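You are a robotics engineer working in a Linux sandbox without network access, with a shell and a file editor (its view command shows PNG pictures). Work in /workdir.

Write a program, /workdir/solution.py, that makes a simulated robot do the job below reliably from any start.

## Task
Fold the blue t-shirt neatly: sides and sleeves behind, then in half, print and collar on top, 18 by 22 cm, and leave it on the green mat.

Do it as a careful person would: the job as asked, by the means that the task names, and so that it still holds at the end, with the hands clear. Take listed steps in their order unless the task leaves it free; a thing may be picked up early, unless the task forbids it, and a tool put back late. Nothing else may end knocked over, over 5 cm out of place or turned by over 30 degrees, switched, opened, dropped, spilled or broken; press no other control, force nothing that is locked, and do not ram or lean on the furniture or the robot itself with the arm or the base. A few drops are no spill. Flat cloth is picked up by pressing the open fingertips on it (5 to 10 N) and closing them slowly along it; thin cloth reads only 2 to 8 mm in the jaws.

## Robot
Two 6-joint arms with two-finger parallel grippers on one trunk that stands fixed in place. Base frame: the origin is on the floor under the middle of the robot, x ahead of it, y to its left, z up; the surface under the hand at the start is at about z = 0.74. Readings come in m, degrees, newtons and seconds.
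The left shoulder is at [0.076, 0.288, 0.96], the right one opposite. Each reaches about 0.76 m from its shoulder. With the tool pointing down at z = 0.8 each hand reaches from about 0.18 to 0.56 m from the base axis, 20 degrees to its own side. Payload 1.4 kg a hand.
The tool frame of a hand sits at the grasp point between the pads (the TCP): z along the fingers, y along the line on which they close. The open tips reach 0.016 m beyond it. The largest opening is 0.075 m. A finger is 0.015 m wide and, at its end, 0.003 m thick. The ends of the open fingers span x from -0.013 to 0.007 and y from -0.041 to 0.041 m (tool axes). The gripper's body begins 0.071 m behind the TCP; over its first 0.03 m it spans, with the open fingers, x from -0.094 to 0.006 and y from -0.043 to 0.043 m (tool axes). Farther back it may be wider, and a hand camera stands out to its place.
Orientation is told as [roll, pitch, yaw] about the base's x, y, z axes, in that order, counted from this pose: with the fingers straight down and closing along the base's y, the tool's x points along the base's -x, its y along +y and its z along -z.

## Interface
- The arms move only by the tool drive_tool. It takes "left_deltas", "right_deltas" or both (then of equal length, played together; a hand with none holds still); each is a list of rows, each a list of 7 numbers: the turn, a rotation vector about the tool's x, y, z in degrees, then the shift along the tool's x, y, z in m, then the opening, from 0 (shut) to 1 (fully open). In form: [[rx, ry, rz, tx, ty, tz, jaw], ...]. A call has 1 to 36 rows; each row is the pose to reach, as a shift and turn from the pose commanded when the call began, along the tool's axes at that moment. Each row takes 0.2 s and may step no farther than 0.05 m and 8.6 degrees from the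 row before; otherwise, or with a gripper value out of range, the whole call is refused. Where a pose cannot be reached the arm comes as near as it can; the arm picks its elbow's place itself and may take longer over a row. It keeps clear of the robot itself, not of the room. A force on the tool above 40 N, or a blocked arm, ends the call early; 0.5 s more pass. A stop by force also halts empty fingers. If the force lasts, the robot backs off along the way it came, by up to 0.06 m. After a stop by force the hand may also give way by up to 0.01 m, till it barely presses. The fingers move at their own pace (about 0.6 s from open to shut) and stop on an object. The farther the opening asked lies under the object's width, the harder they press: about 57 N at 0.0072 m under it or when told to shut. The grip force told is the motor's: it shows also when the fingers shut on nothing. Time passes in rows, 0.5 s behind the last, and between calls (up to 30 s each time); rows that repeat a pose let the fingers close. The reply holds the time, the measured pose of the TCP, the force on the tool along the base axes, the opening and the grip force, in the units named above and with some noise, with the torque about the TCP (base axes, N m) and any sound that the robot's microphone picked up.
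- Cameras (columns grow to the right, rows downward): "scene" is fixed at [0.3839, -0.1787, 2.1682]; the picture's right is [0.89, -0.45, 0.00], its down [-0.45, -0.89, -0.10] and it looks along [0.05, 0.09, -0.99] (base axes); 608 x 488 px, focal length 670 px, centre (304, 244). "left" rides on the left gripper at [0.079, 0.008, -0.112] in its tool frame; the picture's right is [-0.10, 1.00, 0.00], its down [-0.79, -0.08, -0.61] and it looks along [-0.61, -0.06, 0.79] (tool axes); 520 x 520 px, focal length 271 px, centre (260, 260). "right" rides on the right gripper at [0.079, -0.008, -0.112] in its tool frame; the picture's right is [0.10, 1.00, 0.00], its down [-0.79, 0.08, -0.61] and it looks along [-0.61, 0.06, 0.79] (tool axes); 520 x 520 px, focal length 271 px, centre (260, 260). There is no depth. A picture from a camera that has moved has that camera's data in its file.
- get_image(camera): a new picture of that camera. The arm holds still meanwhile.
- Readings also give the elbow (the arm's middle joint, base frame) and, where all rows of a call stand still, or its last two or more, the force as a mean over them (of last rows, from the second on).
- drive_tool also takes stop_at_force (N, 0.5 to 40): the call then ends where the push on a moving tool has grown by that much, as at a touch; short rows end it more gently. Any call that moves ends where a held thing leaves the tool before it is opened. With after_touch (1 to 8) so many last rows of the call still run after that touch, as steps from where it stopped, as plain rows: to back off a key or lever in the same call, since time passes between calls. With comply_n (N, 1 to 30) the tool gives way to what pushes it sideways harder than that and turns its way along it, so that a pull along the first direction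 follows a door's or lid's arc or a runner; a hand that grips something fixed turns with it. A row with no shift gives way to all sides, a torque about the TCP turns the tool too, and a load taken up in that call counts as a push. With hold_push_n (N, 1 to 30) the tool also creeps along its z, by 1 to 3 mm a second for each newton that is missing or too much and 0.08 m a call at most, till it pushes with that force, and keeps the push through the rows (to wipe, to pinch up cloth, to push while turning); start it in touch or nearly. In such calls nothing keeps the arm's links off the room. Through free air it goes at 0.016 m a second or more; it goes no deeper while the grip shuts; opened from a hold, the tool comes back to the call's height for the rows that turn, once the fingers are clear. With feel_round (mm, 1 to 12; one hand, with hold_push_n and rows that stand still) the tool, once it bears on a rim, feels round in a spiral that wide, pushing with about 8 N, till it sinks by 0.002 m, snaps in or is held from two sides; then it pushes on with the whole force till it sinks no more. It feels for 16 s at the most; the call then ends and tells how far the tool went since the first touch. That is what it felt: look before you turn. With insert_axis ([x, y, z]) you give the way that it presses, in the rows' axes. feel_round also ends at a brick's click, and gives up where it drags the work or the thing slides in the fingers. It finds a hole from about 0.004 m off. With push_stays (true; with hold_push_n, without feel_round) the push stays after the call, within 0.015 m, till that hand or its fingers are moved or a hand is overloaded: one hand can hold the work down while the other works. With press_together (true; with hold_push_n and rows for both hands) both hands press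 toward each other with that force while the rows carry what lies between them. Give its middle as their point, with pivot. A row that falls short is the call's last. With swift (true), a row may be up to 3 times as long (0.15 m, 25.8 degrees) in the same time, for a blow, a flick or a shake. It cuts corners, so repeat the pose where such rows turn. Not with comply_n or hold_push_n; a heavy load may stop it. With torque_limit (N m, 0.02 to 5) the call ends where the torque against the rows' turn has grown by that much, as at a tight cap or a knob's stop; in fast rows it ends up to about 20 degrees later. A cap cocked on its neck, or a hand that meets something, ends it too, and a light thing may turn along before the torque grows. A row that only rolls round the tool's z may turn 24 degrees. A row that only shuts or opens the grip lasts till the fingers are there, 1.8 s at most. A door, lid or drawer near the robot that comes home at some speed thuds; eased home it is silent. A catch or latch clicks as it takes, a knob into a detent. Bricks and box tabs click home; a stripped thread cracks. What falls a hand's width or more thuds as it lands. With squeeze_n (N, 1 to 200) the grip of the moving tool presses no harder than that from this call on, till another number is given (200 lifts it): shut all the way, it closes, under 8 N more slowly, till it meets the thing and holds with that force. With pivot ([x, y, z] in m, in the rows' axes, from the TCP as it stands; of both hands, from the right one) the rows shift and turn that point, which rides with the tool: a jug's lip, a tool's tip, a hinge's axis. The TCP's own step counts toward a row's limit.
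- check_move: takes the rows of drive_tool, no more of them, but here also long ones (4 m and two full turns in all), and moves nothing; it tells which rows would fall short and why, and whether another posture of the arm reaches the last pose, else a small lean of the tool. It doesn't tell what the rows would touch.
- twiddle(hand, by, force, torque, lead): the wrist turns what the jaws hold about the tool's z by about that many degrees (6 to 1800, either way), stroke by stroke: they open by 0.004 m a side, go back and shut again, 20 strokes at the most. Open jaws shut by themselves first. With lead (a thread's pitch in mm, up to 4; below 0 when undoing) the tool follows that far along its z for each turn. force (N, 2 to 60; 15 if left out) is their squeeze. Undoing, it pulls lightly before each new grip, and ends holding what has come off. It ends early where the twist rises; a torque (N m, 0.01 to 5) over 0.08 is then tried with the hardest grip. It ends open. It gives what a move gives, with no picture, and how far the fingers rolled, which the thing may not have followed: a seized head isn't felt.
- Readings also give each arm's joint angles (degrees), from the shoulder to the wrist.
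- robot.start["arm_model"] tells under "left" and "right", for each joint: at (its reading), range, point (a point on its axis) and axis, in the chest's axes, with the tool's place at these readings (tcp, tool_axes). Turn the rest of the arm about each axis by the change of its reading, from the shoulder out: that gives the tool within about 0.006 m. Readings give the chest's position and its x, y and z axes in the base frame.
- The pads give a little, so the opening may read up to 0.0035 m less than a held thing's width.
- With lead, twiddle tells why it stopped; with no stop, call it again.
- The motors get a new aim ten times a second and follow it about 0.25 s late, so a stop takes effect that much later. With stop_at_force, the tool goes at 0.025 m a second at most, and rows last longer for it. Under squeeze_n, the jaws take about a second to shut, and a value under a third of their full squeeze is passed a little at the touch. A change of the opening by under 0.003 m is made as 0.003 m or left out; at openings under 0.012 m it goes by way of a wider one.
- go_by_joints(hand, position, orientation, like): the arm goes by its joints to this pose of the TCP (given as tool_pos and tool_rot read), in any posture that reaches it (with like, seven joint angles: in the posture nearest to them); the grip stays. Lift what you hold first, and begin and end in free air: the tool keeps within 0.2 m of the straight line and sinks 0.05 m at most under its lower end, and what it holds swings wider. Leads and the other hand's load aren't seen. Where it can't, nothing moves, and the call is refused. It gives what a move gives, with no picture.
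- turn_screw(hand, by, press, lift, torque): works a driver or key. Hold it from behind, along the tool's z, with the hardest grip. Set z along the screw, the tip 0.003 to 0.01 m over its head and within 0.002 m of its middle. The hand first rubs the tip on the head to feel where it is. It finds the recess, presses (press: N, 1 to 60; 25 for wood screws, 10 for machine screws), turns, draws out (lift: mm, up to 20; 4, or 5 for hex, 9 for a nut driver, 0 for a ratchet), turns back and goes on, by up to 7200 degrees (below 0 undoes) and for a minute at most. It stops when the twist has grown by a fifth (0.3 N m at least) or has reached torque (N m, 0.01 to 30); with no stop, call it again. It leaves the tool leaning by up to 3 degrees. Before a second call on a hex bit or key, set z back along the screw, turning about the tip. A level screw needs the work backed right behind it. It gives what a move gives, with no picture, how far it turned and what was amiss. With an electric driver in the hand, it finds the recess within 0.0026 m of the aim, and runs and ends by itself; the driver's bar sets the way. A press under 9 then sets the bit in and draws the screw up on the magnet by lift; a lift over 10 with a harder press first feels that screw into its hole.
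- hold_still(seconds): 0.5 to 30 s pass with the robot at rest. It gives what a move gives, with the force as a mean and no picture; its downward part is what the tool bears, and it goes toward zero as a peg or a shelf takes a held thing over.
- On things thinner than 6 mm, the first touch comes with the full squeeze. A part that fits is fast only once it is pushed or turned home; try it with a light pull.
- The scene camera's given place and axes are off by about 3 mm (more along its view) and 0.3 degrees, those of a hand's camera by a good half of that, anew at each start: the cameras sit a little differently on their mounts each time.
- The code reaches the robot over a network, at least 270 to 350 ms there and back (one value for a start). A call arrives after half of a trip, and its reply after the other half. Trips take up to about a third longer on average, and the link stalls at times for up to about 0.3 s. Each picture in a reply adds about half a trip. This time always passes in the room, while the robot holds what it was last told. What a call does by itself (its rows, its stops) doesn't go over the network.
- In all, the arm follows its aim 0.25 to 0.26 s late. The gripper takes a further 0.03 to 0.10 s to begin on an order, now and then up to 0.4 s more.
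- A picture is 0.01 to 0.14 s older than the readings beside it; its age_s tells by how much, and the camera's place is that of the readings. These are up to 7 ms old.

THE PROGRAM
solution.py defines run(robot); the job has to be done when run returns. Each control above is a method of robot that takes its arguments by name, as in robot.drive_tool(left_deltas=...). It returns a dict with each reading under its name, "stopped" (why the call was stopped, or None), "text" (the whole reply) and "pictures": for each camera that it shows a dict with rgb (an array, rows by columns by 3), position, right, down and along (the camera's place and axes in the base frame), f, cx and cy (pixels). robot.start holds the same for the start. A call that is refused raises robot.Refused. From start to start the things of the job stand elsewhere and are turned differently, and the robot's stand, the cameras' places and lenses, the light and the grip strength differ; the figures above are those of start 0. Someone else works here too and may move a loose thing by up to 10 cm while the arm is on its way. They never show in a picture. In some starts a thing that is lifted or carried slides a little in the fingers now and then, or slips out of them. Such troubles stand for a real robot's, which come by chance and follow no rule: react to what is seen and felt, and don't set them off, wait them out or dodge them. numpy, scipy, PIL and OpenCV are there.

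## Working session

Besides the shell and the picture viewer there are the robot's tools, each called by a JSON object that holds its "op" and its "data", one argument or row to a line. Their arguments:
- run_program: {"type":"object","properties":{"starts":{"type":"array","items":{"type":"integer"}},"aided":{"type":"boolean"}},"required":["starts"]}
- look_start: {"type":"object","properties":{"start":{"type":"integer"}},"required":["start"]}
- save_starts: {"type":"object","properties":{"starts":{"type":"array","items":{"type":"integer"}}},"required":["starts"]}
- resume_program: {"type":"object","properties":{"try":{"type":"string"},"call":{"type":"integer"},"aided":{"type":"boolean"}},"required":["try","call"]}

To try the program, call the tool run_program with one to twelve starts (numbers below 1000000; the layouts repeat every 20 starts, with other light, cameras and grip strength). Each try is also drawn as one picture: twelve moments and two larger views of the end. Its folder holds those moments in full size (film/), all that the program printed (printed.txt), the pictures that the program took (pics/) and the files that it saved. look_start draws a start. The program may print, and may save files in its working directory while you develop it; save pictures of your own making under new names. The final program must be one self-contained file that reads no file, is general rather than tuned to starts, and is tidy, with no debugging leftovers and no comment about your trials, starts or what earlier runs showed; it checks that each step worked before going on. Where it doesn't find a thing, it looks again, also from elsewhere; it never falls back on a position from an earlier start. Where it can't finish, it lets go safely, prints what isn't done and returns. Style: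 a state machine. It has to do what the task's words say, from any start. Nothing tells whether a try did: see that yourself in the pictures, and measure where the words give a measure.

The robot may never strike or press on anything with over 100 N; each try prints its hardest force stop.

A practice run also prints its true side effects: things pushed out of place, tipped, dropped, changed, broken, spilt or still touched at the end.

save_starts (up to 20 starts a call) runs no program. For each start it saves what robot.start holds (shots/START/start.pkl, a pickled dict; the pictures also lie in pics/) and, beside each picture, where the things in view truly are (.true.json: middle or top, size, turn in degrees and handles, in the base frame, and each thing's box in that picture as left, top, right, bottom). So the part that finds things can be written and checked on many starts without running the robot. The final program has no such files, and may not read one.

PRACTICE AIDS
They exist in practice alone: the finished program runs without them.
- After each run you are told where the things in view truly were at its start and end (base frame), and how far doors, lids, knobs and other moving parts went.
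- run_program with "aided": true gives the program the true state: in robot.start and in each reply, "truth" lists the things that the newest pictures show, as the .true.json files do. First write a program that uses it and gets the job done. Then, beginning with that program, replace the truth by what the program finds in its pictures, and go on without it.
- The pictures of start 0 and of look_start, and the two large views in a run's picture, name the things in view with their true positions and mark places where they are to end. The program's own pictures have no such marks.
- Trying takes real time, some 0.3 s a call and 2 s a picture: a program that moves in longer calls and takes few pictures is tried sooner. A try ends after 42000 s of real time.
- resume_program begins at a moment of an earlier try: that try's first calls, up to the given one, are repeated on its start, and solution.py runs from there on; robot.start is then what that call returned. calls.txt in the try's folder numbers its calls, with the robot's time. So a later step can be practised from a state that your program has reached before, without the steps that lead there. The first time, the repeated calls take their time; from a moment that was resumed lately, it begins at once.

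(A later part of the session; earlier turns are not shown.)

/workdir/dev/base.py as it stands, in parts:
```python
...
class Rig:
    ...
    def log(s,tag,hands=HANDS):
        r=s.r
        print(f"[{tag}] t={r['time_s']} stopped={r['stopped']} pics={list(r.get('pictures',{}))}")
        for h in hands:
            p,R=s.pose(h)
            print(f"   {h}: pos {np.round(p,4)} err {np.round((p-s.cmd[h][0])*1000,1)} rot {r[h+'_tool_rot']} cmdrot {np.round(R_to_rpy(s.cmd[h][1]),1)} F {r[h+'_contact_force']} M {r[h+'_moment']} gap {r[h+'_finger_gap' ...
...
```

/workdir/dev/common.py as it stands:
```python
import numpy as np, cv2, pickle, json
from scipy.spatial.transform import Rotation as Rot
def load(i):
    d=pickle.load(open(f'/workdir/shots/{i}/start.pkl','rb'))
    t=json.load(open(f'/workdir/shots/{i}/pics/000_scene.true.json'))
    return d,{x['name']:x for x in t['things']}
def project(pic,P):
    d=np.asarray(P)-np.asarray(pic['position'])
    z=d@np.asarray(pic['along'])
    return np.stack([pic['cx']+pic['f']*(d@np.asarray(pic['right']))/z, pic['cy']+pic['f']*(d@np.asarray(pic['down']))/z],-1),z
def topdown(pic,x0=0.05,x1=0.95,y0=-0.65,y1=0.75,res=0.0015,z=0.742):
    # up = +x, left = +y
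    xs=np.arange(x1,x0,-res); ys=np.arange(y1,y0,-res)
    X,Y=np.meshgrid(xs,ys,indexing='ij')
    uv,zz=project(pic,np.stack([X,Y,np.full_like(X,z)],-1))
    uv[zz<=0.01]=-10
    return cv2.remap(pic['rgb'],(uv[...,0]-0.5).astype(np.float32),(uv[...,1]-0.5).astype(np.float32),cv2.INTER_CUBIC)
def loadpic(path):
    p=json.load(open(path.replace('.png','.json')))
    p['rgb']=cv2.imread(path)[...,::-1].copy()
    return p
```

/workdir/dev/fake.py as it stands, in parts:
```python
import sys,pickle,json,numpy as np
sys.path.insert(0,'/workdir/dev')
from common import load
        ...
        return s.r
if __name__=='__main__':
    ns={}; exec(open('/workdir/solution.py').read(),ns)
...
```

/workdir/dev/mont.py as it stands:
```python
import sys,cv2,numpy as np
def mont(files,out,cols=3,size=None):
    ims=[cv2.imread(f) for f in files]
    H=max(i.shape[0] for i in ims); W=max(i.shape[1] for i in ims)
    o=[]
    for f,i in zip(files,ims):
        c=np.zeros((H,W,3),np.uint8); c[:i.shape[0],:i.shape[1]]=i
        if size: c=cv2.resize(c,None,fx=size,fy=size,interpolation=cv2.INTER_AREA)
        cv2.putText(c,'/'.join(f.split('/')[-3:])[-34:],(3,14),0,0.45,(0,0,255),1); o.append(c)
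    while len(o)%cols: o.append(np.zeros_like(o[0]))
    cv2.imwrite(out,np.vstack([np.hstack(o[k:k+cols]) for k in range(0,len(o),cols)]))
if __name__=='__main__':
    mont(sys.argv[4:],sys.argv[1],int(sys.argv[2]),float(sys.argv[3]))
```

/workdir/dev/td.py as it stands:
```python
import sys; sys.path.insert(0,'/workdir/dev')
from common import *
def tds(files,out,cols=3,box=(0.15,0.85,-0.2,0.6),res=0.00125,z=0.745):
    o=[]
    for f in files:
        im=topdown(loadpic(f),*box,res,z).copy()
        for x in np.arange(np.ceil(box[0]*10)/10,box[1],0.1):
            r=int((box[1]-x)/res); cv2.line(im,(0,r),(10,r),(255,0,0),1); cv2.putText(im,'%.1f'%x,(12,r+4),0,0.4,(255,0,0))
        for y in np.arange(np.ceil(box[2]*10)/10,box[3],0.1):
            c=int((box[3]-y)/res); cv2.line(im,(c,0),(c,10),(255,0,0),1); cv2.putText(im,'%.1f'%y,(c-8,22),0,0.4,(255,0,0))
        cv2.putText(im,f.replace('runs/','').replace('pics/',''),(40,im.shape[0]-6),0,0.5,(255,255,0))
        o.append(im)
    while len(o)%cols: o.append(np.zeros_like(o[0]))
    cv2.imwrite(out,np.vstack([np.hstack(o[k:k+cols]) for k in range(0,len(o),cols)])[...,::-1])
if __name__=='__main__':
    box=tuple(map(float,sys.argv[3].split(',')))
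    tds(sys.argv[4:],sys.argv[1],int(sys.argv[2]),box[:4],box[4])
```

View /workdir/start0/pics/000_scene.png

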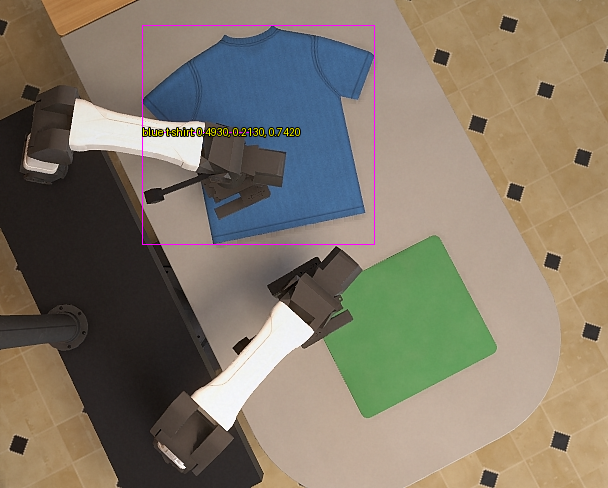

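View /workdir/runs/005_start14/film.png

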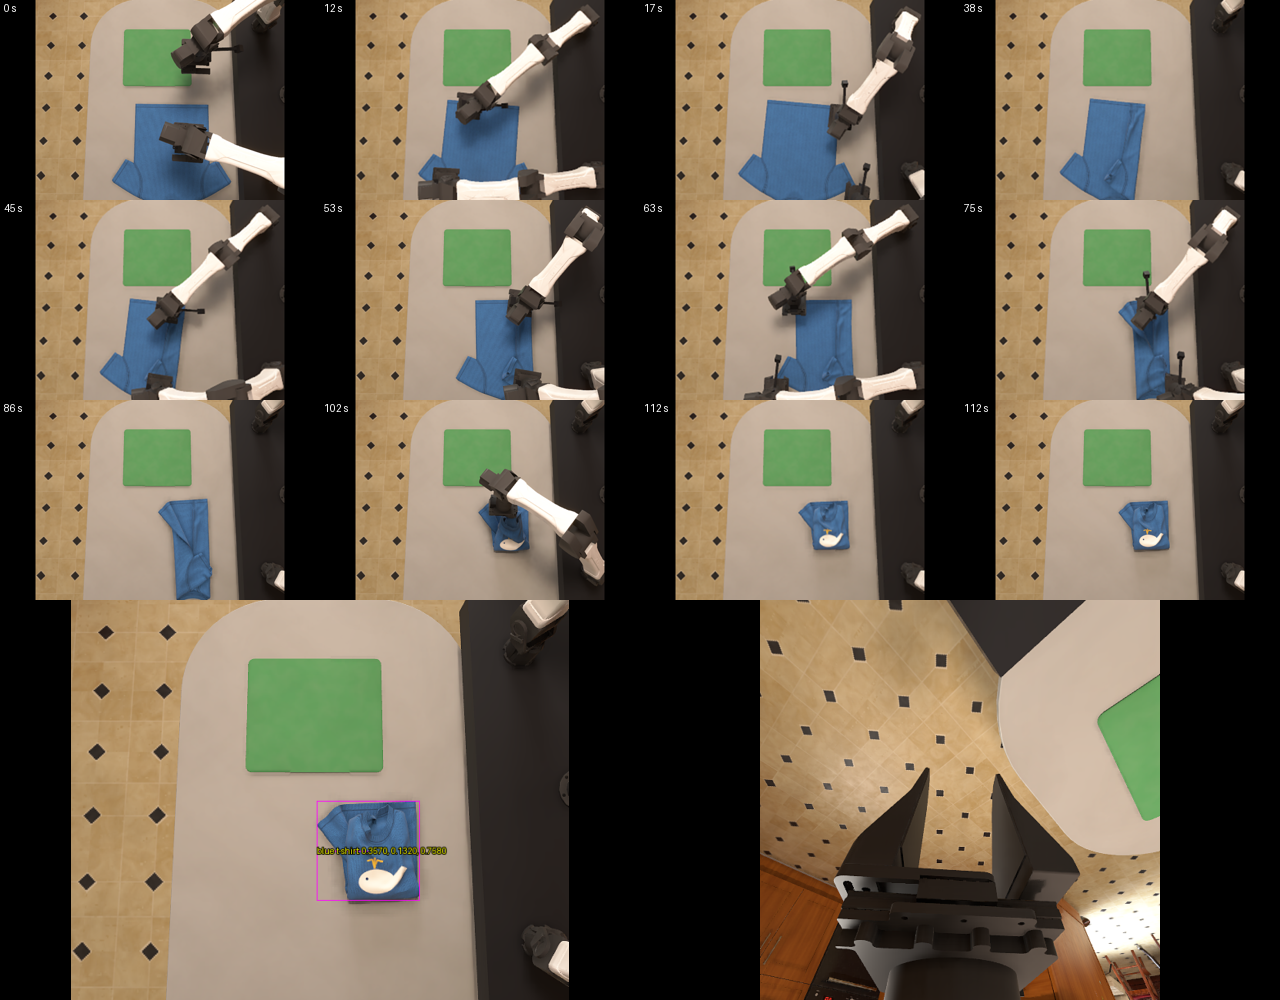

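```bash
cd /workdir && cat shots/0/pics/000_scene.true.json; echo; cat runs/005_start0/calls.txt | head -80; ls runs/005_start0/pics | head -100; ls runs/005_start0
```

```text
{"time_s": 0.0, "things": [{"name": "green mat", "top": [0.55, -0.302, 0.743], "size": [0.28, 0.32], "yaw": -90.0}, {"name": "blue t-shirt", "centre": [0.493, 0.213, 0.742], "corners": [[0.766, 0.257, 0.743], [0.279, 0.39, 0.743], [0.271, 0.033, 0.742], [0.593, -0.054, 0.742]], "top_z": 0.748, "own_corners": [[0.593, -0.054, 0.742], [0.271, 0.033, 0.742], [0.279, 0.39, 0.743], [0.766, 0.257, 0.743]], "lies_open": 1.0, "neck": [0.546, 0.408, 0.742], "box": [142, 25, 374, 244]}]}
1 3.3 s drive_tool
2 5.1 s drive_tool
3 5.5 s get_image
4 5.9 s get_image
5 8.3 s drive_tool
6 8.6 s get_image
7 9.1 s get_image
8 13.9 s drive_tool
9 14.2 s get_image
10 14.7 s get_image
11 15.2 s get_image
12 21.0 s drive_tool
13 21.3 s get_image
14 21.8 s get_image
15 23.1 s drive_tool
16 24.6 s drive_tool
17 24.9 s get_image
18 25.3 s get_image
19 30.7 s drive_tool
20 31.1 s get_image
21 36.0 s drive_tool
22 37.9 s drive_tool
23 38.2 s get_image
24 38.7 s get_image
25 41.1 s drive_tool
26 41.4 s get_image
27 41.9 s get_image
28 47.7 s drive_tool
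29 48.0 s get_image
30 48.5 s get_image
31 49.8 s drive_tool
32 51.3 s drive_tool
33 51.6 s get_image
34 52.1 s get_image
35 58.0 s drive_tool
36 58.3 s get_image
37 61.1 s drive_tool
38 62.7 s drive_tool
39 63.0 s get_image
40 65.5 s drive_tool
41 65.8 s get_image
42 70.0 s drive_tool
43 70.3 s get_image
44 70.8 s get_image
45 73.5 s drive_tool
46 73.8 s get_image
47 74.3 s get_image
48 76.3 s drive_tool
49 76.6 s get_image
50 77.1 s get_image
51 78.5 s drive_tool
52 79.9 s drive_tool
53 80.2 s get_image
54 84.3 s drive_tool
55 84.7 s get_image
000_left.json
000_left.png
000_right.json
000_right.png
000_scene.json
000_scene.png
004_left.json
004_left.png
005_right.json
005_right.png
007_left.json
007_left.png
008_right.json
008_right.png
011_left.json
011_left.png
012_right.json
012_right.png
013_scene.json
013_scene.png
016_left.json
016_left.png
017_right.json
017_right.png
020_left.json
020_left.png
021_right.json
021_right.png
024_scene.json
024_scene.png
028_left.json
028_left.png
029_right.json
029_right.png
031_left.json
031_left.png
032_right.json
032_right.png
035_left.json
035_left.png
036_right.json
036_right.png
039_left.json
039_left.png
040_right.json
040_right.png
043_scene.json
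043_scene.png
046_left.json
046_left.png
049_left.json
049_left.png
051_left.json
051_left.png
052_scene.json
052_scene.png
054_left.json
054_left.png
055_scene.json
055_scene.png
057_left.json
057_left.png
058_scene.json
058_scene.png
061_left.json
061_left.png
064_scene.json
064_scene.png
calls.txt
film
film.png
pics
printed.txt
solution.py
```

```bash
cd /workdir && cat > dev/align.py <<'EOF'
import sys; sys.path.insert(0,'/workdir/dev')
from common import *
from scipy.optimize import least_squares
HALF=np.array([(0.1655,0),(0.1665,0.262),(0.204,0.249),(0.258,0.338),(0.238,0.354),(0.152,0.402),(0.076,0.431),(0.054,0.447),(0.03,0.435),(0,0.432)])
POLY=np.vstack([HALF,(HALF*[-1,1])[-2::-1]])
TPL=np.array([[0.1665,0],[-0.1665,0],[-0.252,0.3465],[0.252,0.3465],[0,0.4345]])
def sdist(P,poly):
    a=poly; b=np.roll(poly,-1,0); d=b-a
    t=np.clip(((P[:,None]-a)*d).sum(-1)/(d*d).sum(-1),0,1)
    e=P[:,None]-a-t[...,None]*d; D=np.linalg.norm(e,axis=-1); k=D.argmin(1); i=np.arange(len(P))
    s=np.sign(e[i,k,0]*d[k,1]-e[i,k,1]*d[k,0])
    return s*D[i,k]
def colours(rgb):
    l=np.log(cv2.GaussianBlur(rgb.astype(np.float32),(0,0),0.8)+8)
    return l[...,2]-l[...,0], l[...,1]-(l[...,0]+l[...,2])/2, l.mean(-1)
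def edges(mask,ok,step=3):
    cs,_=cv2.findContours(mask.astype(np.uint8),cv2.RETR_LIST,cv2.CHAIN_APPROX_NONE)
    P=[c[:,0] for c in cs if len(c)>60]
    if not P: return np.zeros((0,2))
    P=np.vstack(P)[::step]; H,W=mask.shape
    k=(P[:,0]>2)&(P[:,1]>2)&(P[:,0]<W-3)&(P[:,1]<H-3)&ok[P[:,1],P[:,0]]
    return P[k]+0.5
def outline(pic):
    b,g,v=colours(pic['rgb']); blue=b>0.2; green=(g>0.23)&(b<0.3)&(b>-0.5)
    blue=cv2.morphologyEx(blue.astype(np.uint8),cv2.MORPH_OPEN,np.ones((3,3)))>0
    ref=np.median(v[blue]) if blue.any() else 4.5
    dark=(v<ref-0.25)&(b<0.15)
    dark=cv2.morphologyEx(dark.astype(np.uint8),cv2.MORPH_OPEN,np.ones((3,3)))
    ok=cv2.dilate(dark,np.ones((11,11)))==0
    return edges(blue,ok),edges(green,ok)
def back(pic,uv,z,dR=np.eye(3),dp=np.zeros(3),about=None):
    C=np.array(pic['position']); 
    if about is not None: C=about+dR@(C-about)
    C=C+dp
    d=((uv[:,:1]-pic['cx'])*np.array(pic['right'])+(uv[:,1:]-pic['cy'])*np.array(pic['down']))/pic['f']+np.array(pic['along'])
    d=d@dR.T; t=(z-C[2])/np.minimum(d[:,2],-1e-3)
    return C[:2]+t[:,None]*d[:,:2],t
def rigid(P,T):
    a=T-T.mean(0); b=P-P.mean(0); ang=np.arctan2((a[:,0]*b[:,1]-a[:,1]*b[:,0]).sum(),(a*b).sum())
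    M=np.array([[np.cos(ang),-np.sin(ang)],[np.sin(ang),np.cos(ang)]]); return M,P.mean(0)-M@T.mean(0)
def tool_of(pic,hand):
    s=1 if hand=='left' else -1
    Rc=np.array([[-0.1*s,1,0],[-0.79,-0.08*s,-0.61],[-0.61,-0.06*s,0.79]]).T
    U,_,V=np.linalg.svd(Rc); Rc=U@V
    R=np.array([pic['right'],pic['down'],pic['along']]).T@Rc.T
    return np.array(pic['position'])-R@[0.079,0.008*s,-0.112],R
def fit(pic,hand,shirt,mat):
    eb,eg=outline(pic); p,R=tool_of(pic,hand)
    sets=[(eb,shirt,0.742)]+([(eg,mat,0.743)] if mat is not None else [])
    sets=[(e[back(pic,e,z)[1]<0.7],poly,z) for e,poly,z in sets if len(e)]
    def res(x,sc):
        dR=Rot.from_rotvec(x[:3]).as_matrix(); out=[]
        for e,poly,z in sets:
            if not len(e): continue
            P,t=back(pic,e,z,dR,x[3:],p); r=sdist(P,poly)/(0.0015+0.003*t)
            out.append(np.sign(r)*sc*np.sqrt(np.log1p((r/sc)**2))*0.3)
        return np.concatenate(out+[x[:3]/0.07,x[3:]/0.008])
    x=np.zeros(6)
    for sc in (10,3,1): s=least_squares(res,x,args=(sc,)); x=s.x
    sd=np.sqrt(np.diag(np.linalg.inv(s.jac.T@s.jac)))
    return x,sd,sum(len(e) for e,_,_ in sets),np.median(abs(s.fun[:-6]))/0.3,R
def polys(t):
    sh=t['blue t-shirt']; M,o=rigid(np.array(sh['own_corners']+[sh['neck']])[:,:2],TPL)
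    m=np.array(t['green mat']['top'][:2])+np.array([[-1,-1],[1,-1],[1,1],[-1,1]])*[0.16,0.14] if 'green mat' in t else None
    return POLY@M.T+o,m
if __name__=='__main__':
    np.set_printoptions(precision=1,suppress=True,linewidth=200)
    for i in range(20):
        d,t=load(i); S,m=polys(t)
        for h in ('left','right'):
            x,sd,n,e,R=fit(d['pictures'][h],h,S,m)
            print(i,h,'rot',np.degrees(x[:3]),'+-',np.degrees(sd[:3]),'pos',x[3:]*1e3,'+-',sd[3:]*1e3,n,round(e,2))
EOF
python3 dev/align.py; cat runs/005_start0/pics/004_left.json; sed -n 1,30p runs/005_start0/printed.txt | cut -c1-330
```

```text
0 left rot [ 2.1  2.7 -1.1] +- [0.2 0.5 0.2] pos [-0.6  8.7 -4.9] +- [1.7 1.7 2.3] 307 0.24
0 right rot [-1.1 -1.8  3.3] +- [0.2 0.4 0.3] pos [-4.6  0.6  0.6] +- [1.6 1.8 1.6] 288 0.21
1 left rot [ 1.3  1.3 -0.3] +- [0.2 0.3 0.2] pos [-1.6  7.3 -5.3] +- [1.3 1.8 1.4] 348 0.19
1 right rot [-1.2  0.4  5.2] +- [0.2 0.5 0.2] pos [ 0.1 -3.3 -2.8] +- [1.8 2.4 3.1] 254 0.19
2 left rot [-1.  -1.5 -0.1] +- [0.2 0.4 0.2] pos [-5.  -1.5  0.2] +- [2.1 1.9 1.6] 363 0.21
2 right rot [ 2.2 -3.8 -4.9] +- [0.2 0.3 0.2] pos [-3.5  9.   2.1] +- [1.6 1.8 1.6] 300 0.19
3 left rot [ 1.7 -1.9 -1.6] +- [0.2 0.5 0.3] pos [-2.1  0.8 -5.1] +- [2.  1.9 2.3] 287 0.18
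3 right rot [-0.3 -0.5 -3.2] +- [0.3 0.7 0.2] pos [-3.  -1.3 -3. ] +- [2.3 2.3 2.5] 280 0.19
4 left rot [-0.3 -2.   1.7] +- [0.2 0.4 0.3] pos [-3.1 -2.1 -3.4] +- [2.1 2.3 2.2] 264 0.21
4 right rot [-0.9 -2.   1.6] +- [0.2 0.4 0.3] pos [-2.8  2.3  1.1] +- [1.7 1.8 1.8] 264 0.22
5 left rot [ 1.4 -2.  -0.6] +- [0.3 0.5 0.3] pos [-0.5  2.2 -2.6] +- [1.9 2.1 1.8] 275 0.17
5 right rot [-3.4  1.7 -1.7] +- [0.4 0.4 0.3] pos [-1.7 -9.3 -2.2] +- [1.6 2.7 2.2] 260 0.26
6 left rot [-0.8 -4.9  0.1] +- [0.2 0.4 0.2] pos [-3.  -7.6 -3.2] +- [2.  2.  1.7] 355 0.23
6 right rot [-0.6 -0.9  0.4] +- [0.2 0.4 0.3] pos [-2.9 -1.1 -0.8] +- [1.8 2.  2.3] 266 0.22
7 left rot [-0.7 -0.4  0.2] +- [0.2 0.3 0.2] pos [-1.2  1.1 -3.1] +- [1.3 1.6 1.4] 358 0.18
7 right rot [-2.6  0.3 -0.9] +- [0.2 0.4 0.2] pos [-1.2 -0.6 -1.8] +- [1.5 1.9 2.4] 290 0.24
8 left rot [-4.  -5.1  2.9] +- [0.2 0.5 0.2] pos [-6.6 -8.6  0.5] +- [2.1 2.  2.5] 292 0.21
8 right rot [-0.6 -0.4  3.1] +- [0.3 0.6 0.3] pos [-2.4 -1.6  0.6] +- [2.2 2.7 1.9] 231 0.2
9 left rot [-0.2 -3.3 -0.3] +- [0.2 0.3 0.2] pos [-2.8 -3.9 -2.1] +- [1.3 1.6 1.3] 367 0.19
9 right rot [0.5 0.4 4. ] +- [0.2 0.4 0.2] pos [ 0.2  0.2 -2.8] +- [1.6 1.7 1.9] 297 0.21
10 left rot [2.1 2.2 2.4] +- [0.2 0.3 0.2] pos [ 1.  6. -4.] +- [1.5 2.  1.7] 316 0.21
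10 right rot [-0.8 -2.4 -1.5] +- [0.2 0.5 0.3] pos [-1.6  6.1 -1.6] +- [1.9 2.8 3.9] 214 0.2
11 left rot [ 0.9 -0.7 -1.9] +- [0.2 0.3 0.2] pos [-1.   3.5 -3.3] +- [1.4 1.8 1.7] 283 0.22
11 right rot [ 0.5  0.3 -4. ] +- [0.3 0.4 0.2] pos [-1.1  0.5  0.7] +- [1.7 2.3 3. ] 261 0.22
12 left rot [ 2.6 -0.1  0.1] +- [0.2 0.5 0.2] pos [ 1.8  6.2 -3.5] +- [2.1 1.9 2.6] 276 0.21
12 right rot [ 0.6 -4.9  0.7] +- [0.2 0.4 0.2] pos [-4.6  7.3  1. ] +- [2.  2.1 2. ] 309 0.25
13 left rot [-2.4 -3.7  1.6] +- [0.2 0.5 0.3] pos [-2.3 -3.  -0.8] +- [1.9 1.9 1.9] 295 0.18
13 right rot [ 0.7 -0.8  0.3] +- [0.3 0.4 0.2] pos [-4.7  2.2 -0.8] +- [1.6 2.  1.8] 280 0.25
14 left rot [ 2.  -0.2 -3.8] +- [0.3 0.4 0.3] pos [-1.4  2.1  0.9] +- [2.  2.  1.2] 357 0.16
14 right rot [-1.9 -0.3 -2. ] +- [0.2 0.4 0.2] pos [ 0.7 -3.9 -1.6] +- [1.7 1.8 2. ] 300 0.23
15 left rot [ 0.6 -1.  -0.2] +- [0.2 0.5 0.2] pos [ 0.   0.7 -1.4] +- [2.3 1.4 1.8] 325 0.16
15 right rot [-3.9  3.8 -0.6] +- [0.6 0.4 0.4] pos [ 1.1 -6.5 -2.9] +- [2.2 4.6 2.3] 217 0.18
16 left rot [-0.5 -1.9 -0.2] +- [0.2 0.3 0.2] pos [-4.2 -1.5 -2.6] +- [1.4 1.7 1.3] 352 0.16
16 right rot [ 0.  -3.2 -1.3] +- [0.2 0.4 0.2] pos [-1.8  3.7  1. ] +- [1.8 2.1 2.8] 280 0.27
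17 left rot [ 1.4  0.1 -5.4] +- [0.2 0.5 0.2] pos [-2.6  3.8  1.7] +- [2.6 1.7 2.4] 291 0.18
17 right rot [ 1.3 -4.3 -3.1] +- [0.3 0.3 0.3] pos [-4.7  9.8 -1.7] +- [1.6 2.2 1.5] 286 0.22
18 left rot [-0.4 -1.6 -1.3] +- [0.2 0.5 0.2] pos [-1.7  0.1 -2.6] +- [2.3 1.6 1.6] 325 0.2
18 right rot [ 0.3 -2.8  1.9] +- [0.2 0.5 0.2] pos [-1.7  1.4 -2.1] +- [2.1 2.1 2.2] 295 0.23
19 left rot [-1.7 -0.9  1.8] +- [0.3 0.3 0.2] pos [-3.5  0.3 -2.8] +- [1.6 1.8 1.2] 376 0.19
19 right rot [-0.7 -0.8  1.4] +- [0.2 0.5 0.2] pos [-1.9  1.7  1.1] +- [2.1 1.7 2.3] 336 0.21
{"position": [0.2502, 0.3023, 0.8681], "right": [-0.9321, 0.3623, -0.002], "down": [0.2828, 0.7308, 0.6213], "along": [0.2266, 0.5786, -0.7835], "f": 271.2, "cx": 260.0, "cy": 260.0, "age_s": 0.027}VARIANT d
   FRAME [ 0.4318 -0.0108] -15.2
[travel] t=3.3 stopped=None pics=[]
   left: pos [0.2808 0.3794 0.7856] err [2.1 2.4 3.6] rot [0.0, -0.7, 74.3] cmdrot [ 0.   0.  74.8] F [-1.5, -1.7, 3.0] M [0.02, 0.1, -0.03] gap 0.0449 gf 0.0 q [-27.3, 15.8, 0.0, 136.0, 27.8, 90.5, 47.0]
   right: pos [0.2811 0.0514 0.7855] err [3.8 1.5 3.5] rot [0.0, -1.0, 74.0] cmdrot [ 0.   0.  74.8] F [0.5, 0.0, 2.2] M [-0.03, 0.06, -0.02] gap 0.0449 gf 0.1 q [59.3, 50.2, 0.0, 77.4, 51.4, 89.8, -14.7]
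[press] t=5.1 stopped=None pics=[]
   left: pos [0.279  0.3773 0.7565] err [2.4 2.8 6.7] rot [-0.2, -0.6, 74.4] cmdrot [ 0.   0.  74.8] F [-1.0, 1.3, 8.0] M [0.04, -0.08, 0.0] gap 0.0449 gf 0.0 q [-27.2, 21.3, 0.0, 138.2, 19.9, 90.3, 47.2]
   right: pos [0.2778 0.0505 0.7592] err [ 4.2  2.2 16.2] rot [-0.5, -0.9, 74.5] cmdrot [ 0.   0.  74.8] F [-2.1, -3.4, 7.4] M [0.03, -0.14, -0.09] gap 0.0449 gf 0.0 q [59.8, 52.5, 0.0, 79.9, 46.7, 90.3, -14.7]
   TRUTH [[0.593, -0.054, 0.742], [0.271, 0.033, 0.743], [0.28, 0.389, 0.742], [0.766, 0.257, 0.742]] [0.546, 0.408, 0.742] 0.748 1.0
[close] t=8.3 stopped=None pics=[]
   left: pos [0.2931 0.368  0.756 ] err [-5.2 -0.6  6.2] rot [0.1, 0.8, 74.7] cmdrot [ 0.   0.  74.8] F [-4.4, 1.0, 6.0] M [-0.05, 0.01, -0.02] gap 0.0027 gf 57.2 q [-24.6, 23.6, 0.0, 135.0, 22.0, 89.4, 50.0]
   right: pos [0.2933 0.0476 0.7596] err [-2.   5.2 16.6] rot [-0.5, -1.0, 74.9] cmdrot [ 0.   0.  74.8] F [-4.5, -3.2, 7.3] M [-0.09, -0.07, -0.02] gap 0.0023 gf 36.7 q [58.0, 53.5, 0.0, 77.8, 47.6, 90.2, -16.9]
   TRUTH [[0.579, -0.057, 0.742], [0.293, 0.038, 0.755], [0.298, 0.378, 0.748], [0.754, 0.255, 0.742]] [0.533, 0.405, 0.742] 0.758 1.0
   FRAME [ 0.4189 -0.0134] -15.3
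[liftdrag] t=13.9 stopped=None pics=[]
   left: pos [0.2175 0.3145 0.9983] err [-0.2 -0.4 -3.7] rot [0.5, 0.3, 92.3] cmdrot [ 0.  0. 93.] F [2.1, 0.3, -0.5] M [0.04, 0.01, -0.09] gap 0.0027 gf 57.2 q [-20.7, -22.6, 0.0, 118.4, 84.7, 89.9, 71.6]
   right: pos [ 0.2355 -0.0016  0.9105] err [ 1.3 -0.9 -6.5] rot [0.1, 0.5, 92.3] cmdrot [ 0.  0. 93.] F [0.9, 1.5, -2.2] M [0.06, -0.05, -0.08] gap 0.0023 gf 36.5 q [63.2, 26.5, 0.0, 87.7, 66.2, 90.2, -29.1]
   TRUTH [[0.449, -0.019, 0.742], [0.239, -0.008, 0.905], [0.216, 0.327, 0.988], [0.536, 0.332, 0.742]] [0.283, 0.402, 0.765] 0.998 0.71
   FRAME [ 0.2831 -0.0165] -0.1
[over] t=21.0 stopped=None pics=[]
   left: pos [0.3245 0.3178 0.7946] err [-2.6  0.4  3.6] rot [-0.2, 0.1, 89.4] cmdrot [ 0.   0.  89.9] F [-1.6, 0.5, 1.8] M [-0.02, 0.05, -0.09] gap 0.0027 gf 57.2 q [-13.2, 16.2, 0.0, 132.6, 31.0, 89.9, 76.2]
   right: pos [ 2.317e-01 -1.000e-04  7.934e-01] err [-2.  -1.6  2.4] rot [-0.1, 0.1, 89.5] cmdrot [ 0.   0.  89.9] F [-3.9, -6.6, 1.7] M [-0.1, -0.01, -0.08] gap 0.0023 gf 36.8 q [63.5, 35.9, 0.0, 101.5, 42.6, 90.1, -26.0]
   TRUTH [[0.452, -0.02, 0.742], [0.234, -0.009, 0.789], [0.323, 0.332, 0.786], [0.535, 0.331, 0.742]] [0.278, 0.404, 0.742] 0.798 0.76
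[open] t=23.1 stopped=None pics=[]
   left: pos [0.3244 0.3178 0.7946] err [-2.7  0.4  3.6] rot [-0.1, 0.1, 89.4] cmdrot [ 0.   0.  89.9] F [-0.4, 0.3, 2.2] M [0.01, 0.04, -0.06] gap 0.0335 gf 0.0 q [-13.2, 16.2, 0.0, 132.6, 31.1, 89.8, 76.2]
   right: pos [2.322e-01 1.000e-04 7.935e-01] err [-1.5 -1.4  2.5] rot [-0.2, 0.1, 89.7] cmdrot [ 0.   0.  89.9] F [-2.0, -2.7, 0.8] M [-0.07, -0.01, -0.09] gap 0.0335 gf 0.1 q [63.5, 35.9, 0.0, 101.5, 42.5, 90.2, -26.2]
[up] t=24.6 stopped=None pics=[]
   left: pos [0.3239 0.3161 0.8553] err [-3.2 -1.3 -5.7] rot [0.7, 0.3, 89.7] cmdrot [ 0.   0.  89.9] F [1.1, 0.5, -3.3] M [-0.01, -0.06, -0.04] gap 0.0335 gf 0.2 q [-12.9, 7.7, 0.0, 126.0, 47.0, 89.8, 76.8]
   right: pos [2.328e-01 2.000e-04 8.541e-01] err [-0.9 -1.3 -6.9] rot [0.3, 0.9, 89.8] cmdrot [ 0.   0.  89.9] F [-1.5, -1.2, -2.3] M [0.1, -0.05, -0.02] gap 0.0335 gf 0.0 q [63.4, 30.6, 0.0, 94.9, 55.4, 90.2, -26.4]
   TRUTH [[0.453, -0.02, 0.742], [0.266, -0.015, 0.757], [0.364, 0.308, 0.756], [0.535, 0.331, 0.742]] [0.278, 0.404, 0.742] 0.764 0.77
```

```bash
cd /workdir && cat > dev/al2.py <<'EOF'
import sys,glob,re; sys.path.insert(0,'/workdir/dev')
from align import *
np.set_printoptions(precision=1,suppress=True,linewidth=200)
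def axes(pic,h):
    p,R=tool_of(pic,h); w=p-0.186*R[:,2]; d=w[:2]-[0.06,0.3 if h=='left' else -0.3]; d/=np.linalg.norm(d)
    side=np.array([-d[1],d[0],0]); z=R[:,2]; a5=np.cross(side,z); a5/=np.linalg.norm(a5)
    return np.array([side,a5,z]).T,p,np.array([[d[0],d[1],0],side,[0,0,1]])
for run in sorted(glob.glob('/workdir/runs/00[35]_*')):
    i=int(run.split('start')[1]); d,t=load(i); S,m=polys(t); print(run)
    for h in ('left','right'):
        for f in sorted(glob.glob(f'{run}/pics/*_{h}.png'))[:2]:
            pic=loadpic(f); x,sd,n,e,R=fit(pic,h,S,m); Ax,p,B=axes(pic,h)
            print('  ',f[-13:],'tcp',np.round(p*100),'pitch,j5,roll',np.degrees(np.linalg.solve(Ax,x[:3])),'+-',np.degrees(sd[:3]),'out,side,z',B@x[3:]*1e3,'+-',sd[3:]*1e3,n,round(e,2))
EOF
python3 dev/al2.py; python3 -c "
import pickle;d=pickle.load(open('/workdir/shots/0/start.pkl','rb'));print(d['arm_model']['left']);print(d.keys())"
```

```text
/workdir/runs/003_start0
   /000_left.png tcp [32.  8. 96.] pitch,j5,roll [3.4 0.1 1.1] +- [0.2 0.5 0.2] out,side,z [-6.   6.3 -4.9] +- [1.7 1.7 2.3] 307 0.24
   /003_left.png tcp [30. 36. 78.] pitch,j5,roll [2.8 2.6 1.6] +- [2.3 1.1 0.8] out,side,z [ 0.8 -6.7 -2.9] +- [1.3 2.6 3.3] 139 0.16
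   000_right.png tcp [ 36. -18.  95.] pitch,j5,roll [-1.2  1.7 -3.3] +- [0.2 0.4 0.3] out,side,z [-4.   2.3  0.6] +- [1.6 1.8 1.6] 288 0.21
   004_right.png tcp [30.  5. 79.] pitch,j5,roll [-0.5  1.4 -3.3] +- [0.9 0.8 0.8] out,side,z [ 0.6 -3.1 -0.9] +- [2.3 3.  7.2] 145 0.09
/workdir/runs/003_start1
   /000_left.png tcp [32. 10. 95.] pitch,j5,roll [ 1.8 -0.2  0.3] +- [0.2 0.3 0.2] out,side,z [-5.8  4.8 -5.3] +- [1.3 1.8 1.4] 348 0.19
   /003_left.png tcp [26. 32. 78.] pitch,j5,roll [ 1.5 -0.5  0. ] +- [0.7 0.5 0.3] out,side,z [-1.4  0.1 -3.1] +- [3.5 3.  5. ] 150 0.22
   000_right.png tcp [ 28. -17.  99.] pitch,j5,roll [ 1.   0.8 -5.2] +- [0.2 0.5 0.2] out,side,z [-1.5 -2.9 -2.8] +- [1.8 2.4 3.1] 254 0.19
   004_right.png tcp [35.  1. 79.] pitch,j5,roll [ 2.   0.6 -5.4] +- [0.1 0.4 0.4] out,side,z [-1.6 -7.6 -2.2] +- [1.2 2.4 2.4] 225 0.16
/workdir/runs/003_start3
   /000_left.png tcp [32. 11. 95.] pitch,j5,roll [-0.5 -2.4  1.6] +- [0.2 0.5 0.3] out,side,z [-2.2 -0.6 -5.1] +- [2.  1.9 2.3] 287 0.18
   /003_left.png tcp [28. 36. 78.] pitch,j5,roll [-0.5 -0.7  2. ] +- [2.8 1.1 1. ] out,side,z [-1.6  2.  -4.9] +- [1.7 2.9 3.6] 120 0.25
   000_right.png tcp [ 31. -12.  95.] pitch,j5,roll [-0.2  0.5  3.2] +- [0.3 0.7 0.2] out,side,z [-3.2  0.7 -3. ] +- [2.3 2.3 2.5] 280 0.19
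   004_right.png tcp [28.  5. 79.] pitch,j5,roll [ 0.6 -0.4  3. ] +- [0.9 0.8 0.8] out,side,z [-6.5 -3.8 -2.8] +- [1.7 3.  7.3] 138 0.1
/workdir/runs/003_start6
   /000_left.png tcp [ 30.  16. 102.] pitch,j5,roll [-4.6 -1.8 -0.1] +- [0.2 0.4 0.2] out,side,z [ 1.4 -8.1 -3.2] +- [2.  2.  1.7] 355 0.23
   /003_left.png tcp [26. 42. 78.] pitch,j5,roll [-5.4  0.2 -0.5] +- [0.4 0.5 0.3] out,side,z [ 2.1  2.7 -3.8] +- [2.7 3.5 3.4] 165 0.3
   000_right.png tcp [ 31. -11.  98.] pitch,j5,roll [-0.4  1.  -0.4] +- [0.2 0.4 0.3] out,side,z [-3.   0.9 -0.8] +- [1.8 2.  2.3] 266 0.22
   004_right.png tcp [30.  6. 79.] pitch,j5,roll [ 0.5  0.7 -0.1] +- [0.1 0.4 0.4] out,side,z [-3.4 -1.9  0.1] +- [2.3 2.2 3.8] 173 0.21
/workdir/runs/005_start0
   /000_left.png tcp [32.  8. 96.] pitch,j5,roll [3.4 0.1 1.1] +- [0.2 0.5 0.2] out,side,z [-6.   6.3 -4.9] +- [1.7 1.7 2.3] 307 0.24
   /004_left.png tcp [28. 38. 76.] pitch,j5,roll [2.8 1.5 1.2] +- [3.  1.1 0.8] out,side,z [ 1.1 -8.2 -2.7] +- [1.3 2.  2.9] 127 0.13
   000_right.png tcp [ 36. -18.  95.] pitch,j5,roll [-1.2  1.7 -3.3] +- [0.2 0.4 0.3] out,side,z [-4.   2.3  0.6] +- [1.6 1.8 1.6] 288 0.21
   005_right.png tcp [28.  5. 76.] pitch,j5,roll [-0.7  0.9 -3.7] +- [0.9 0.8 0.7] out,side,z [ 0.1 -4.9 -0.9] +- [1.6 3.6 7. ] 139 0.1
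/workdir/runs/005_start1
   /000_left.png tcp [32. 10. 95.] pitch,j5,roll [ 1.8 -0.2  0.3] +- [0.2 0.3 0.2] out,side,z [-5.8  4.8 -5.3] +- [1.3 1.8 1.4] 348 0.19
   /004_left.png tcp [25. 32. 76.] pitch,j5,roll [1.3 1.8 0.8] +- [1.5 1.4 0.8] out,side,z [-0.3 -4.5 -4.4] +- [1.3 1.8 2.7] 153 0.12
   000_right.png tcp [ 28. -17.  99.] pitch,j5,roll [ 1.   0.8 -5.2] +- [0.2 0.5 0.2] out,side,z [-1.5 -2.9 -2.8] +- [1.8 2.4 3.1] 254 0.19
   005_right.png tcp [34.  1. 76.] pitch,j5,roll [ 1.8  0.2 -5.6] +- [0.8 0.5 0.6] out,side,z [ 3.8 -7.1 -3.6] +- [2.  3.3 6.8] 152 0.12
/workdir/runs/005_start14
   /000_left.png tcp [35. 19. 95.] pitch,j5,roll [ 0.5 -1.9  3.8] +- [0.3 0.4 0.3] out,side,z [-2.1  1.5  0.9] +- [2.  2.  1.2] 357 0.16
   /004_left.png tcp [53. 36. 76.] pitch,j5,roll [ 2.  -2.1  2.9] +- [1.4 1.2 1.5] out,side,z [ 0.7 -4.7  0.1] +- [2.2 4.7 3.2] 194 0.36
   000_right.png tcp [ 32. -11.  95.] pitch,j5,roll [1.  1.7 2. ] +- [0.2 0.4 0.2] out,side,z [-1.8 -3.5 -1.6] +- [1.7 1.8 2. ] 300 0.23
   005_right.png tcp [49.  8. 76.] pitch,j5,roll [1.5 1.2 1.9] +- [0.1 0.5 0.4] out,side,z [-3.4 -8.5 -2.2] +- [2.3 1.3 1.4] 265 0.54
/workdir/runs/005_start17
   /000_left.png tcp [ 28.  18. 101.] pitch,j5,roll [ 0.8 -1.2  5.4] +- [0.2 0.5 0.2] out,side,z [-4.   2.1  1.7] +- [2.6 1.7 2.4] 291 0.18
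   /004_left.png tcp [52. 45. 76.] pitch,j5,roll [ 1.8 -1.1  4.2] +- [1.6 1.1 1.7] out,side,z [ 0.5 -5.2  0.6] +- [2.5 4.8 3.4] 186 0.38
   000_right.png tcp [ 30. -13.  95.] pitch,j5,roll [-4.3  1.4  3.1] +- [0.3 0.3 0.3] out,side,z [ 1.8 10.7 -1.7] +- [1.6 2.2 1.5] 286 0.22
   005_right.png tcp [44. 17. 76.] pitch,j5,roll [ 1.5 -0.1  6.1] +- [0.1 0.  0.5] out,side,z [ 22.1 -21.2  -5.1] +- [3.2 1.4 0.6] 257 1.4
/workdir/runs/005_start3
   /000_left.png tcp [32. 11. 95.] pitch,j5,roll [-0.5 -2.4  1.6] +- [0.2 0.5 0.3] out,side,z [-2.2 -0.6 -5.1] +- [2.  1.9 2.3] 287 0.18
   /004_left.png tcp [28. 37. 76.] pitch,j5,roll [-1.2  0.2  2.1] +- [3.  1.2 0.9] out,side,z [-1.   2.2 -6.1] +- [1.5 2.2 3.2] 111 0.23
   000_right.png tcp [ 31. -12.  95.] pitch,j5,roll [-0.2  0.5  3.2] +- [0.3 0.7 0.2] out,side,z [-3.2  0.7 -3. ] +- [2.3 2.3 2.5] 280 0.19
   005_right.png tcp [28.  5. 76.] pitch,j5,roll [ 0.5 -0.1  2.8] +- [0.7 0.6 0.7] out,side,z [-6.6 -3.8 -3.6] +- [2.  3.6 7. ] 138 0.15
/workdir/runs/005_start6
   /000_left.png tcp [ 30.  16. 102.] pitch,j5,roll [-4.6 -1.8 -0.1] +- [0.2 0.4 0.2] out,side,z [ 1.4 -8.1 -3.2] +- [2.  2.  1.7] 355 0.23
   /004_left.png tcp [24. 40. 76.] pitch,j5,roll [-4.2 -1.6  0. ] +- [2.5 1.3 0.8] out,side,z [ 3.6  7.4 -2.7] +- [1.5 2.1 2.8] 152 0.16
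   000_right.png tcp [ 31. -11.  98.] pitch,j5,roll [-0.4  1.  -0.4] +- [0.2 0.4 0.3] out,side,z [-3.   0.9 -0.8] +- [1.8 2.  2.3] 266 0.22
   005_right.png tcp [29.  8. 76.] pitch,j5,roll [ 0.   0.1 -0.7] +- [0.8 0.7 0.6] out,side,z [-2.6 -4.6 -1.5] +- [1.7 3.6 6.9] 142 0.11
{'at': [35.29, 22.92, 0.0, 82.56, 73.78, 89.47, 34.94], 'range': [[-148.0, 173.0], [-88.0, 118.0], [0.0, 0.0], [2.0, 175.0], [-88.0, 88.0], [2.0, 178.0], [-118.0, 118.0]], 'point': [[0.06, 0.3, -0.0409], [0.0763, 0.2884, 0.0], [0.0763, 0.2884, 0.0], [0.1602, 0.229, 0.2432], [0.366, 0.0834, 0.2356], [0.3991, 0.06, 0.1621], [0.367, 0.0823, 0.1263]], 'axis': [[0.0, 0.0, -1.0], [0.5777, 0.8163, 0.0], [0.0, 0.0, 0.0], [0.5777, 0.8163, 0.0], [0.5777, 0.8163, 0.0], [0.8162, -0.5776, 0.0129], [-0.0053, 0.0149, 0.9999]], 'slides': [False, False, False, False, False, False, False], 'tcp': [0.3237, 0.0806, -0.0049], 'tool_axes': [[-1.0, 0.0061, -0.0053], [0.0062, 0.9999, -0.0149], [0.0053, -0.0149, -0.9999]]}
dict_keys(['stopped', 'text', 'time_s', 'left_tool_pos', 'left_tool_rot', 'left_contact_force', 'left_moment', 'left_finger_gap', 'left_gripper_force', 'left_joint angles', 'left_elbow', 'right_tool_pos', 'right_tool_rot', 'right_contact_force', 'right_moment', 'right_finger_gap', 'right_gripper_force', 'right_joint angles', 'right_elbow', 'chest position', 'chest axes', 'pictures', 'arm_model'])
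```

```bash
cd /workdir && ls runs/005_start14/pics | grep png | tail -14 | tr '\n' ' '; python3 dev/td.py /tmp/a.png 4 0.18,0.52,-0.08,0.48,0.0014 $(ls runs/005_start14/pics/*scene.png | tail -5) $(ls runs/005_start0/pics/*scene.png | tail -5 | sed -n '1p;5p') $(ls runs/005_start3/pics/*scene.png | tail -1); python3 dev/mont.py /tmp/b.png 4 0.7 $(ls runs/005_start14/pics/*left.png | tail -4)
```

```text
057_right.png 060_left.png 061_right.png 064_scene.png 067_left.png 070_left.png 072_left.png 073_scene.png 075_left.png 076_scene.png 078_left.png 079_scene.png 082_left.png 085_scene.png 
```

View /tmp/a.png

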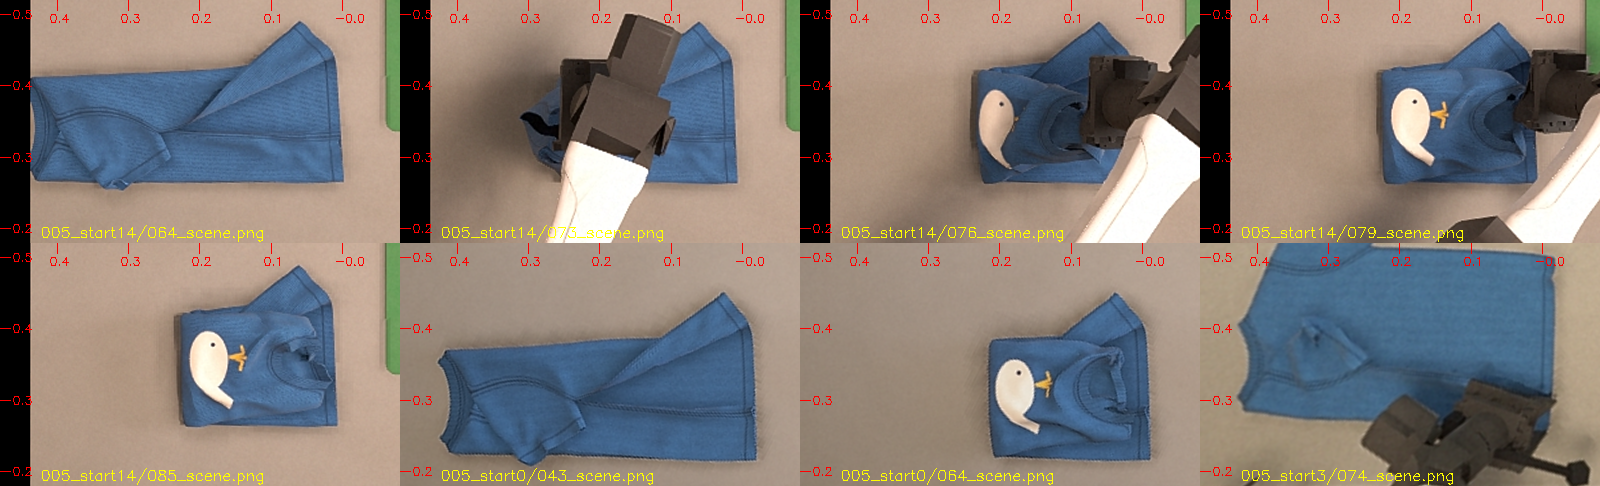

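View /tmp/b.png

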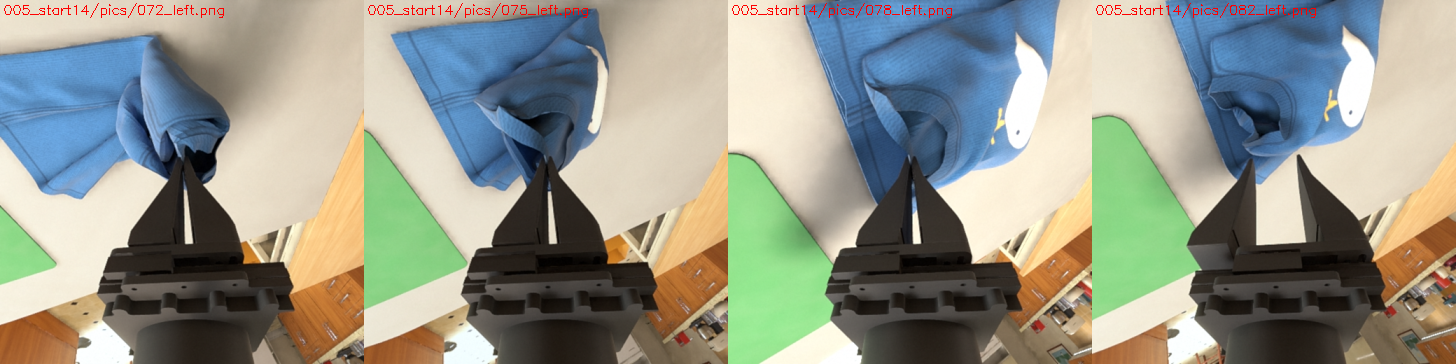

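```bash
cd /workdir && for r in runs/00[345]*; do i=${r##*start}; echo $r $(python3 -c "
import json;t=json.load(open('shots/$i/pics/000_scene.true.json'))['things'];print([x['own_corners'][0][:2]+x['neck'][:2] for x in t if 'neck' in x])") $(grep -m1 TRUTH $r/printed.txt | cut -c1-130); grep -o "stopped=[^N].*pics" $r/printed.txt | cut -c1-200 | sort | uniq -c; done; cat dev/kin.py | head -40
```

```text
runs/003_start0 [[0.593, -0.054, 0.546, 0.408]] TRUTH [[0.593, -0.054, 0.742], [0.271, 0.033, 0.742], [0.279, 0.39, 0.743], [0.766, 0.257, 0.743]] [0.546, 0.408, 0.742] 0.748
runs/003_start1 [[0.676, -0.002, 0.497, 0.428]] TRUTH [[0.676, -0.002, 0.742], [0.343, -0.011, 0.742], [0.247, 0.333, 0.743], [0.752, 0.347, 0.743]] [0.497, 0.428, 0.742] 0.74
runs/003_start3 [[0.586, -0.061, 0.545, 0.403]] TRUTH [[0.586, -0.061, 0.742], [0.266, 0.031, 0.742], [0.279, 0.387, 0.743], [0.764, 0.249, 0.743]] [0.545, 0.403, 0.742] 0.749
runs/003_start6 [[0.618, 0.022, 0.502, 0.472]] TRUTH [[0.618, 0.022, 0.742], [0.287, 0.06, 0.742], [0.241, 0.414, 0.743], [0.743, 0.356, 0.743]] [0.502, 0.472, 0.742] 0.748 1
runs/004_start14 [[0.599, 0.02, 0.438, 0.457]]
runs/005_start0 [[0.593, -0.054, 0.546, 0.408]] TRUTH [[0.593, -0.054, 0.742], [0.271, 0.033, 0.743], [0.28, 0.389, 0.742], [0.766, 0.257, 0.742]] [0.546, 0.408, 0.742] 0.748
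runs/005_start1 [[0.676, -0.002, 0.497, 0.428]] TRUTH [[0.676, -0.002, 0.742], [0.344, -0.011, 0.743], [0.249, 0.332, 0.742], [0.752, 0.347, 0.742]] [0.497, 0.428, 0.742] 0.74
runs/005_start14 [[0.599, 0.02, 0.438, 0.457]] TRUTH [[0.602, 0.025, 0.742], [0.273, 0.022, 0.742], [0.185, 0.37, 0.743], [0.689, 0.366, 0.742]] [0.438, 0.457, 0.742] 0.748 1
runs/005_start17 [[0.544, 0.1, 0.435, 0.552]] TRUTH [[0.544, 0.102, 0.742], [0.216, 0.142, 0.742], [0.173, 0.497, 0.743], [0.674, 0.432, 0.742]] [0.435, 0.552, 0.742] 0.75 1
runs/005_start3 [[0.586, -0.061, 0.545, 0.403]] TRUTH [[0.586, -0.061, 0.742], [0.267, 0.031, 0.742], [0.279, 0.387, 0.742], [0.764, 0.249, 0.743]] [0.545, 0.403, 0.742] 0.748
      1 stopped=stopped in row 5 (right hand): the held thing left the tool; the commanded pose is now the measured one pics
runs/005_start6 [[0.618, 0.022, 0.502, 0.472]] TRUTH [[0.618, 0.022, 0.742], [0.287, 0.06, 0.743], [0.241, 0.414, 0.741], [0.743, 0.356, 0.742]] [0.502, 0.472, 0.742] 0.747 1
import numpy as np
from scipy.spatial.transform import Rotation as Rot
DOWN=np.diag([-1.0,1.0,-1.0])
def rpy_to_R(rpy): return Rot.from_euler('xyz',rpy,degrees=True).as_matrix()@DOWN
def skew(a): return np.array([[0,-a[2],a[1]],[a[2],0,-a[0]],[-a[1],a[0],0]])
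def axrot(a,t):
    K=skew(a); return np.eye(3)+np.sin(t)*K+(1-np.cos(t))*K@K
class Kin:
    def __init__(s,m,chest):
        idx=[i for i in range(7) if np.linalg.norm(m['axis'][i])>0.5]
        s.idx=idx
        s.at=np.radians(np.array(m['at'])[idx]); s.axis=np.array(m['axis'])[idx]; s.axis/=np.linalg.norm(s.axis,axis=1)[:,None]
        s.pt=np.array(m['point'])[idx]+chest; s.rng=np.radians(np.array(m['range'])[idx])
        s.tcp=np.array(m['tcp'])+chest; s.R0=np.array(m['tool_axes']).T
    def fk(s,q,full=False):
        R=np.eye(3); t=np.zeros(3); A=[];P=[]
        for a,p,d in zip(s.axis,s.pt,q-s.at):
            A.append(R@a); P.append(R@p+t)
            Q=axrot(a,d); t=t+R@(p-Q@p); R=R@Q
        if full: return R@s.tcp+t,R@s.R0,np.array(A),np.array(P)
        return R@s.tcp+t,R@s.R0
    def ik(s,p,R,q=None,margin=0.0,n=60):
        q=s.at.copy() if q is None else q.copy()
        for _ in range(n):
            x,Rx,A,P=s.fk(q,True)
            e=np.r_[p-x,0.3*Rot.from_matrix(R@Rx.T).as_rotvec()]
            if np.linalg.norm(e)<1e-4: break
            J=np.vstack([np.cross(A,x-P).T,0.3*A.T])
            dq=J.T@np.linalg.solve(J@J.T+1e-4*np.eye(6),e)
            q=np.clip(q+dq*min(1,0.4/np.abs(dq).max()),s.rng[:,0]+margin,s.rng[:,1]-margin)
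        return q,np.linalg.norm(e)
```

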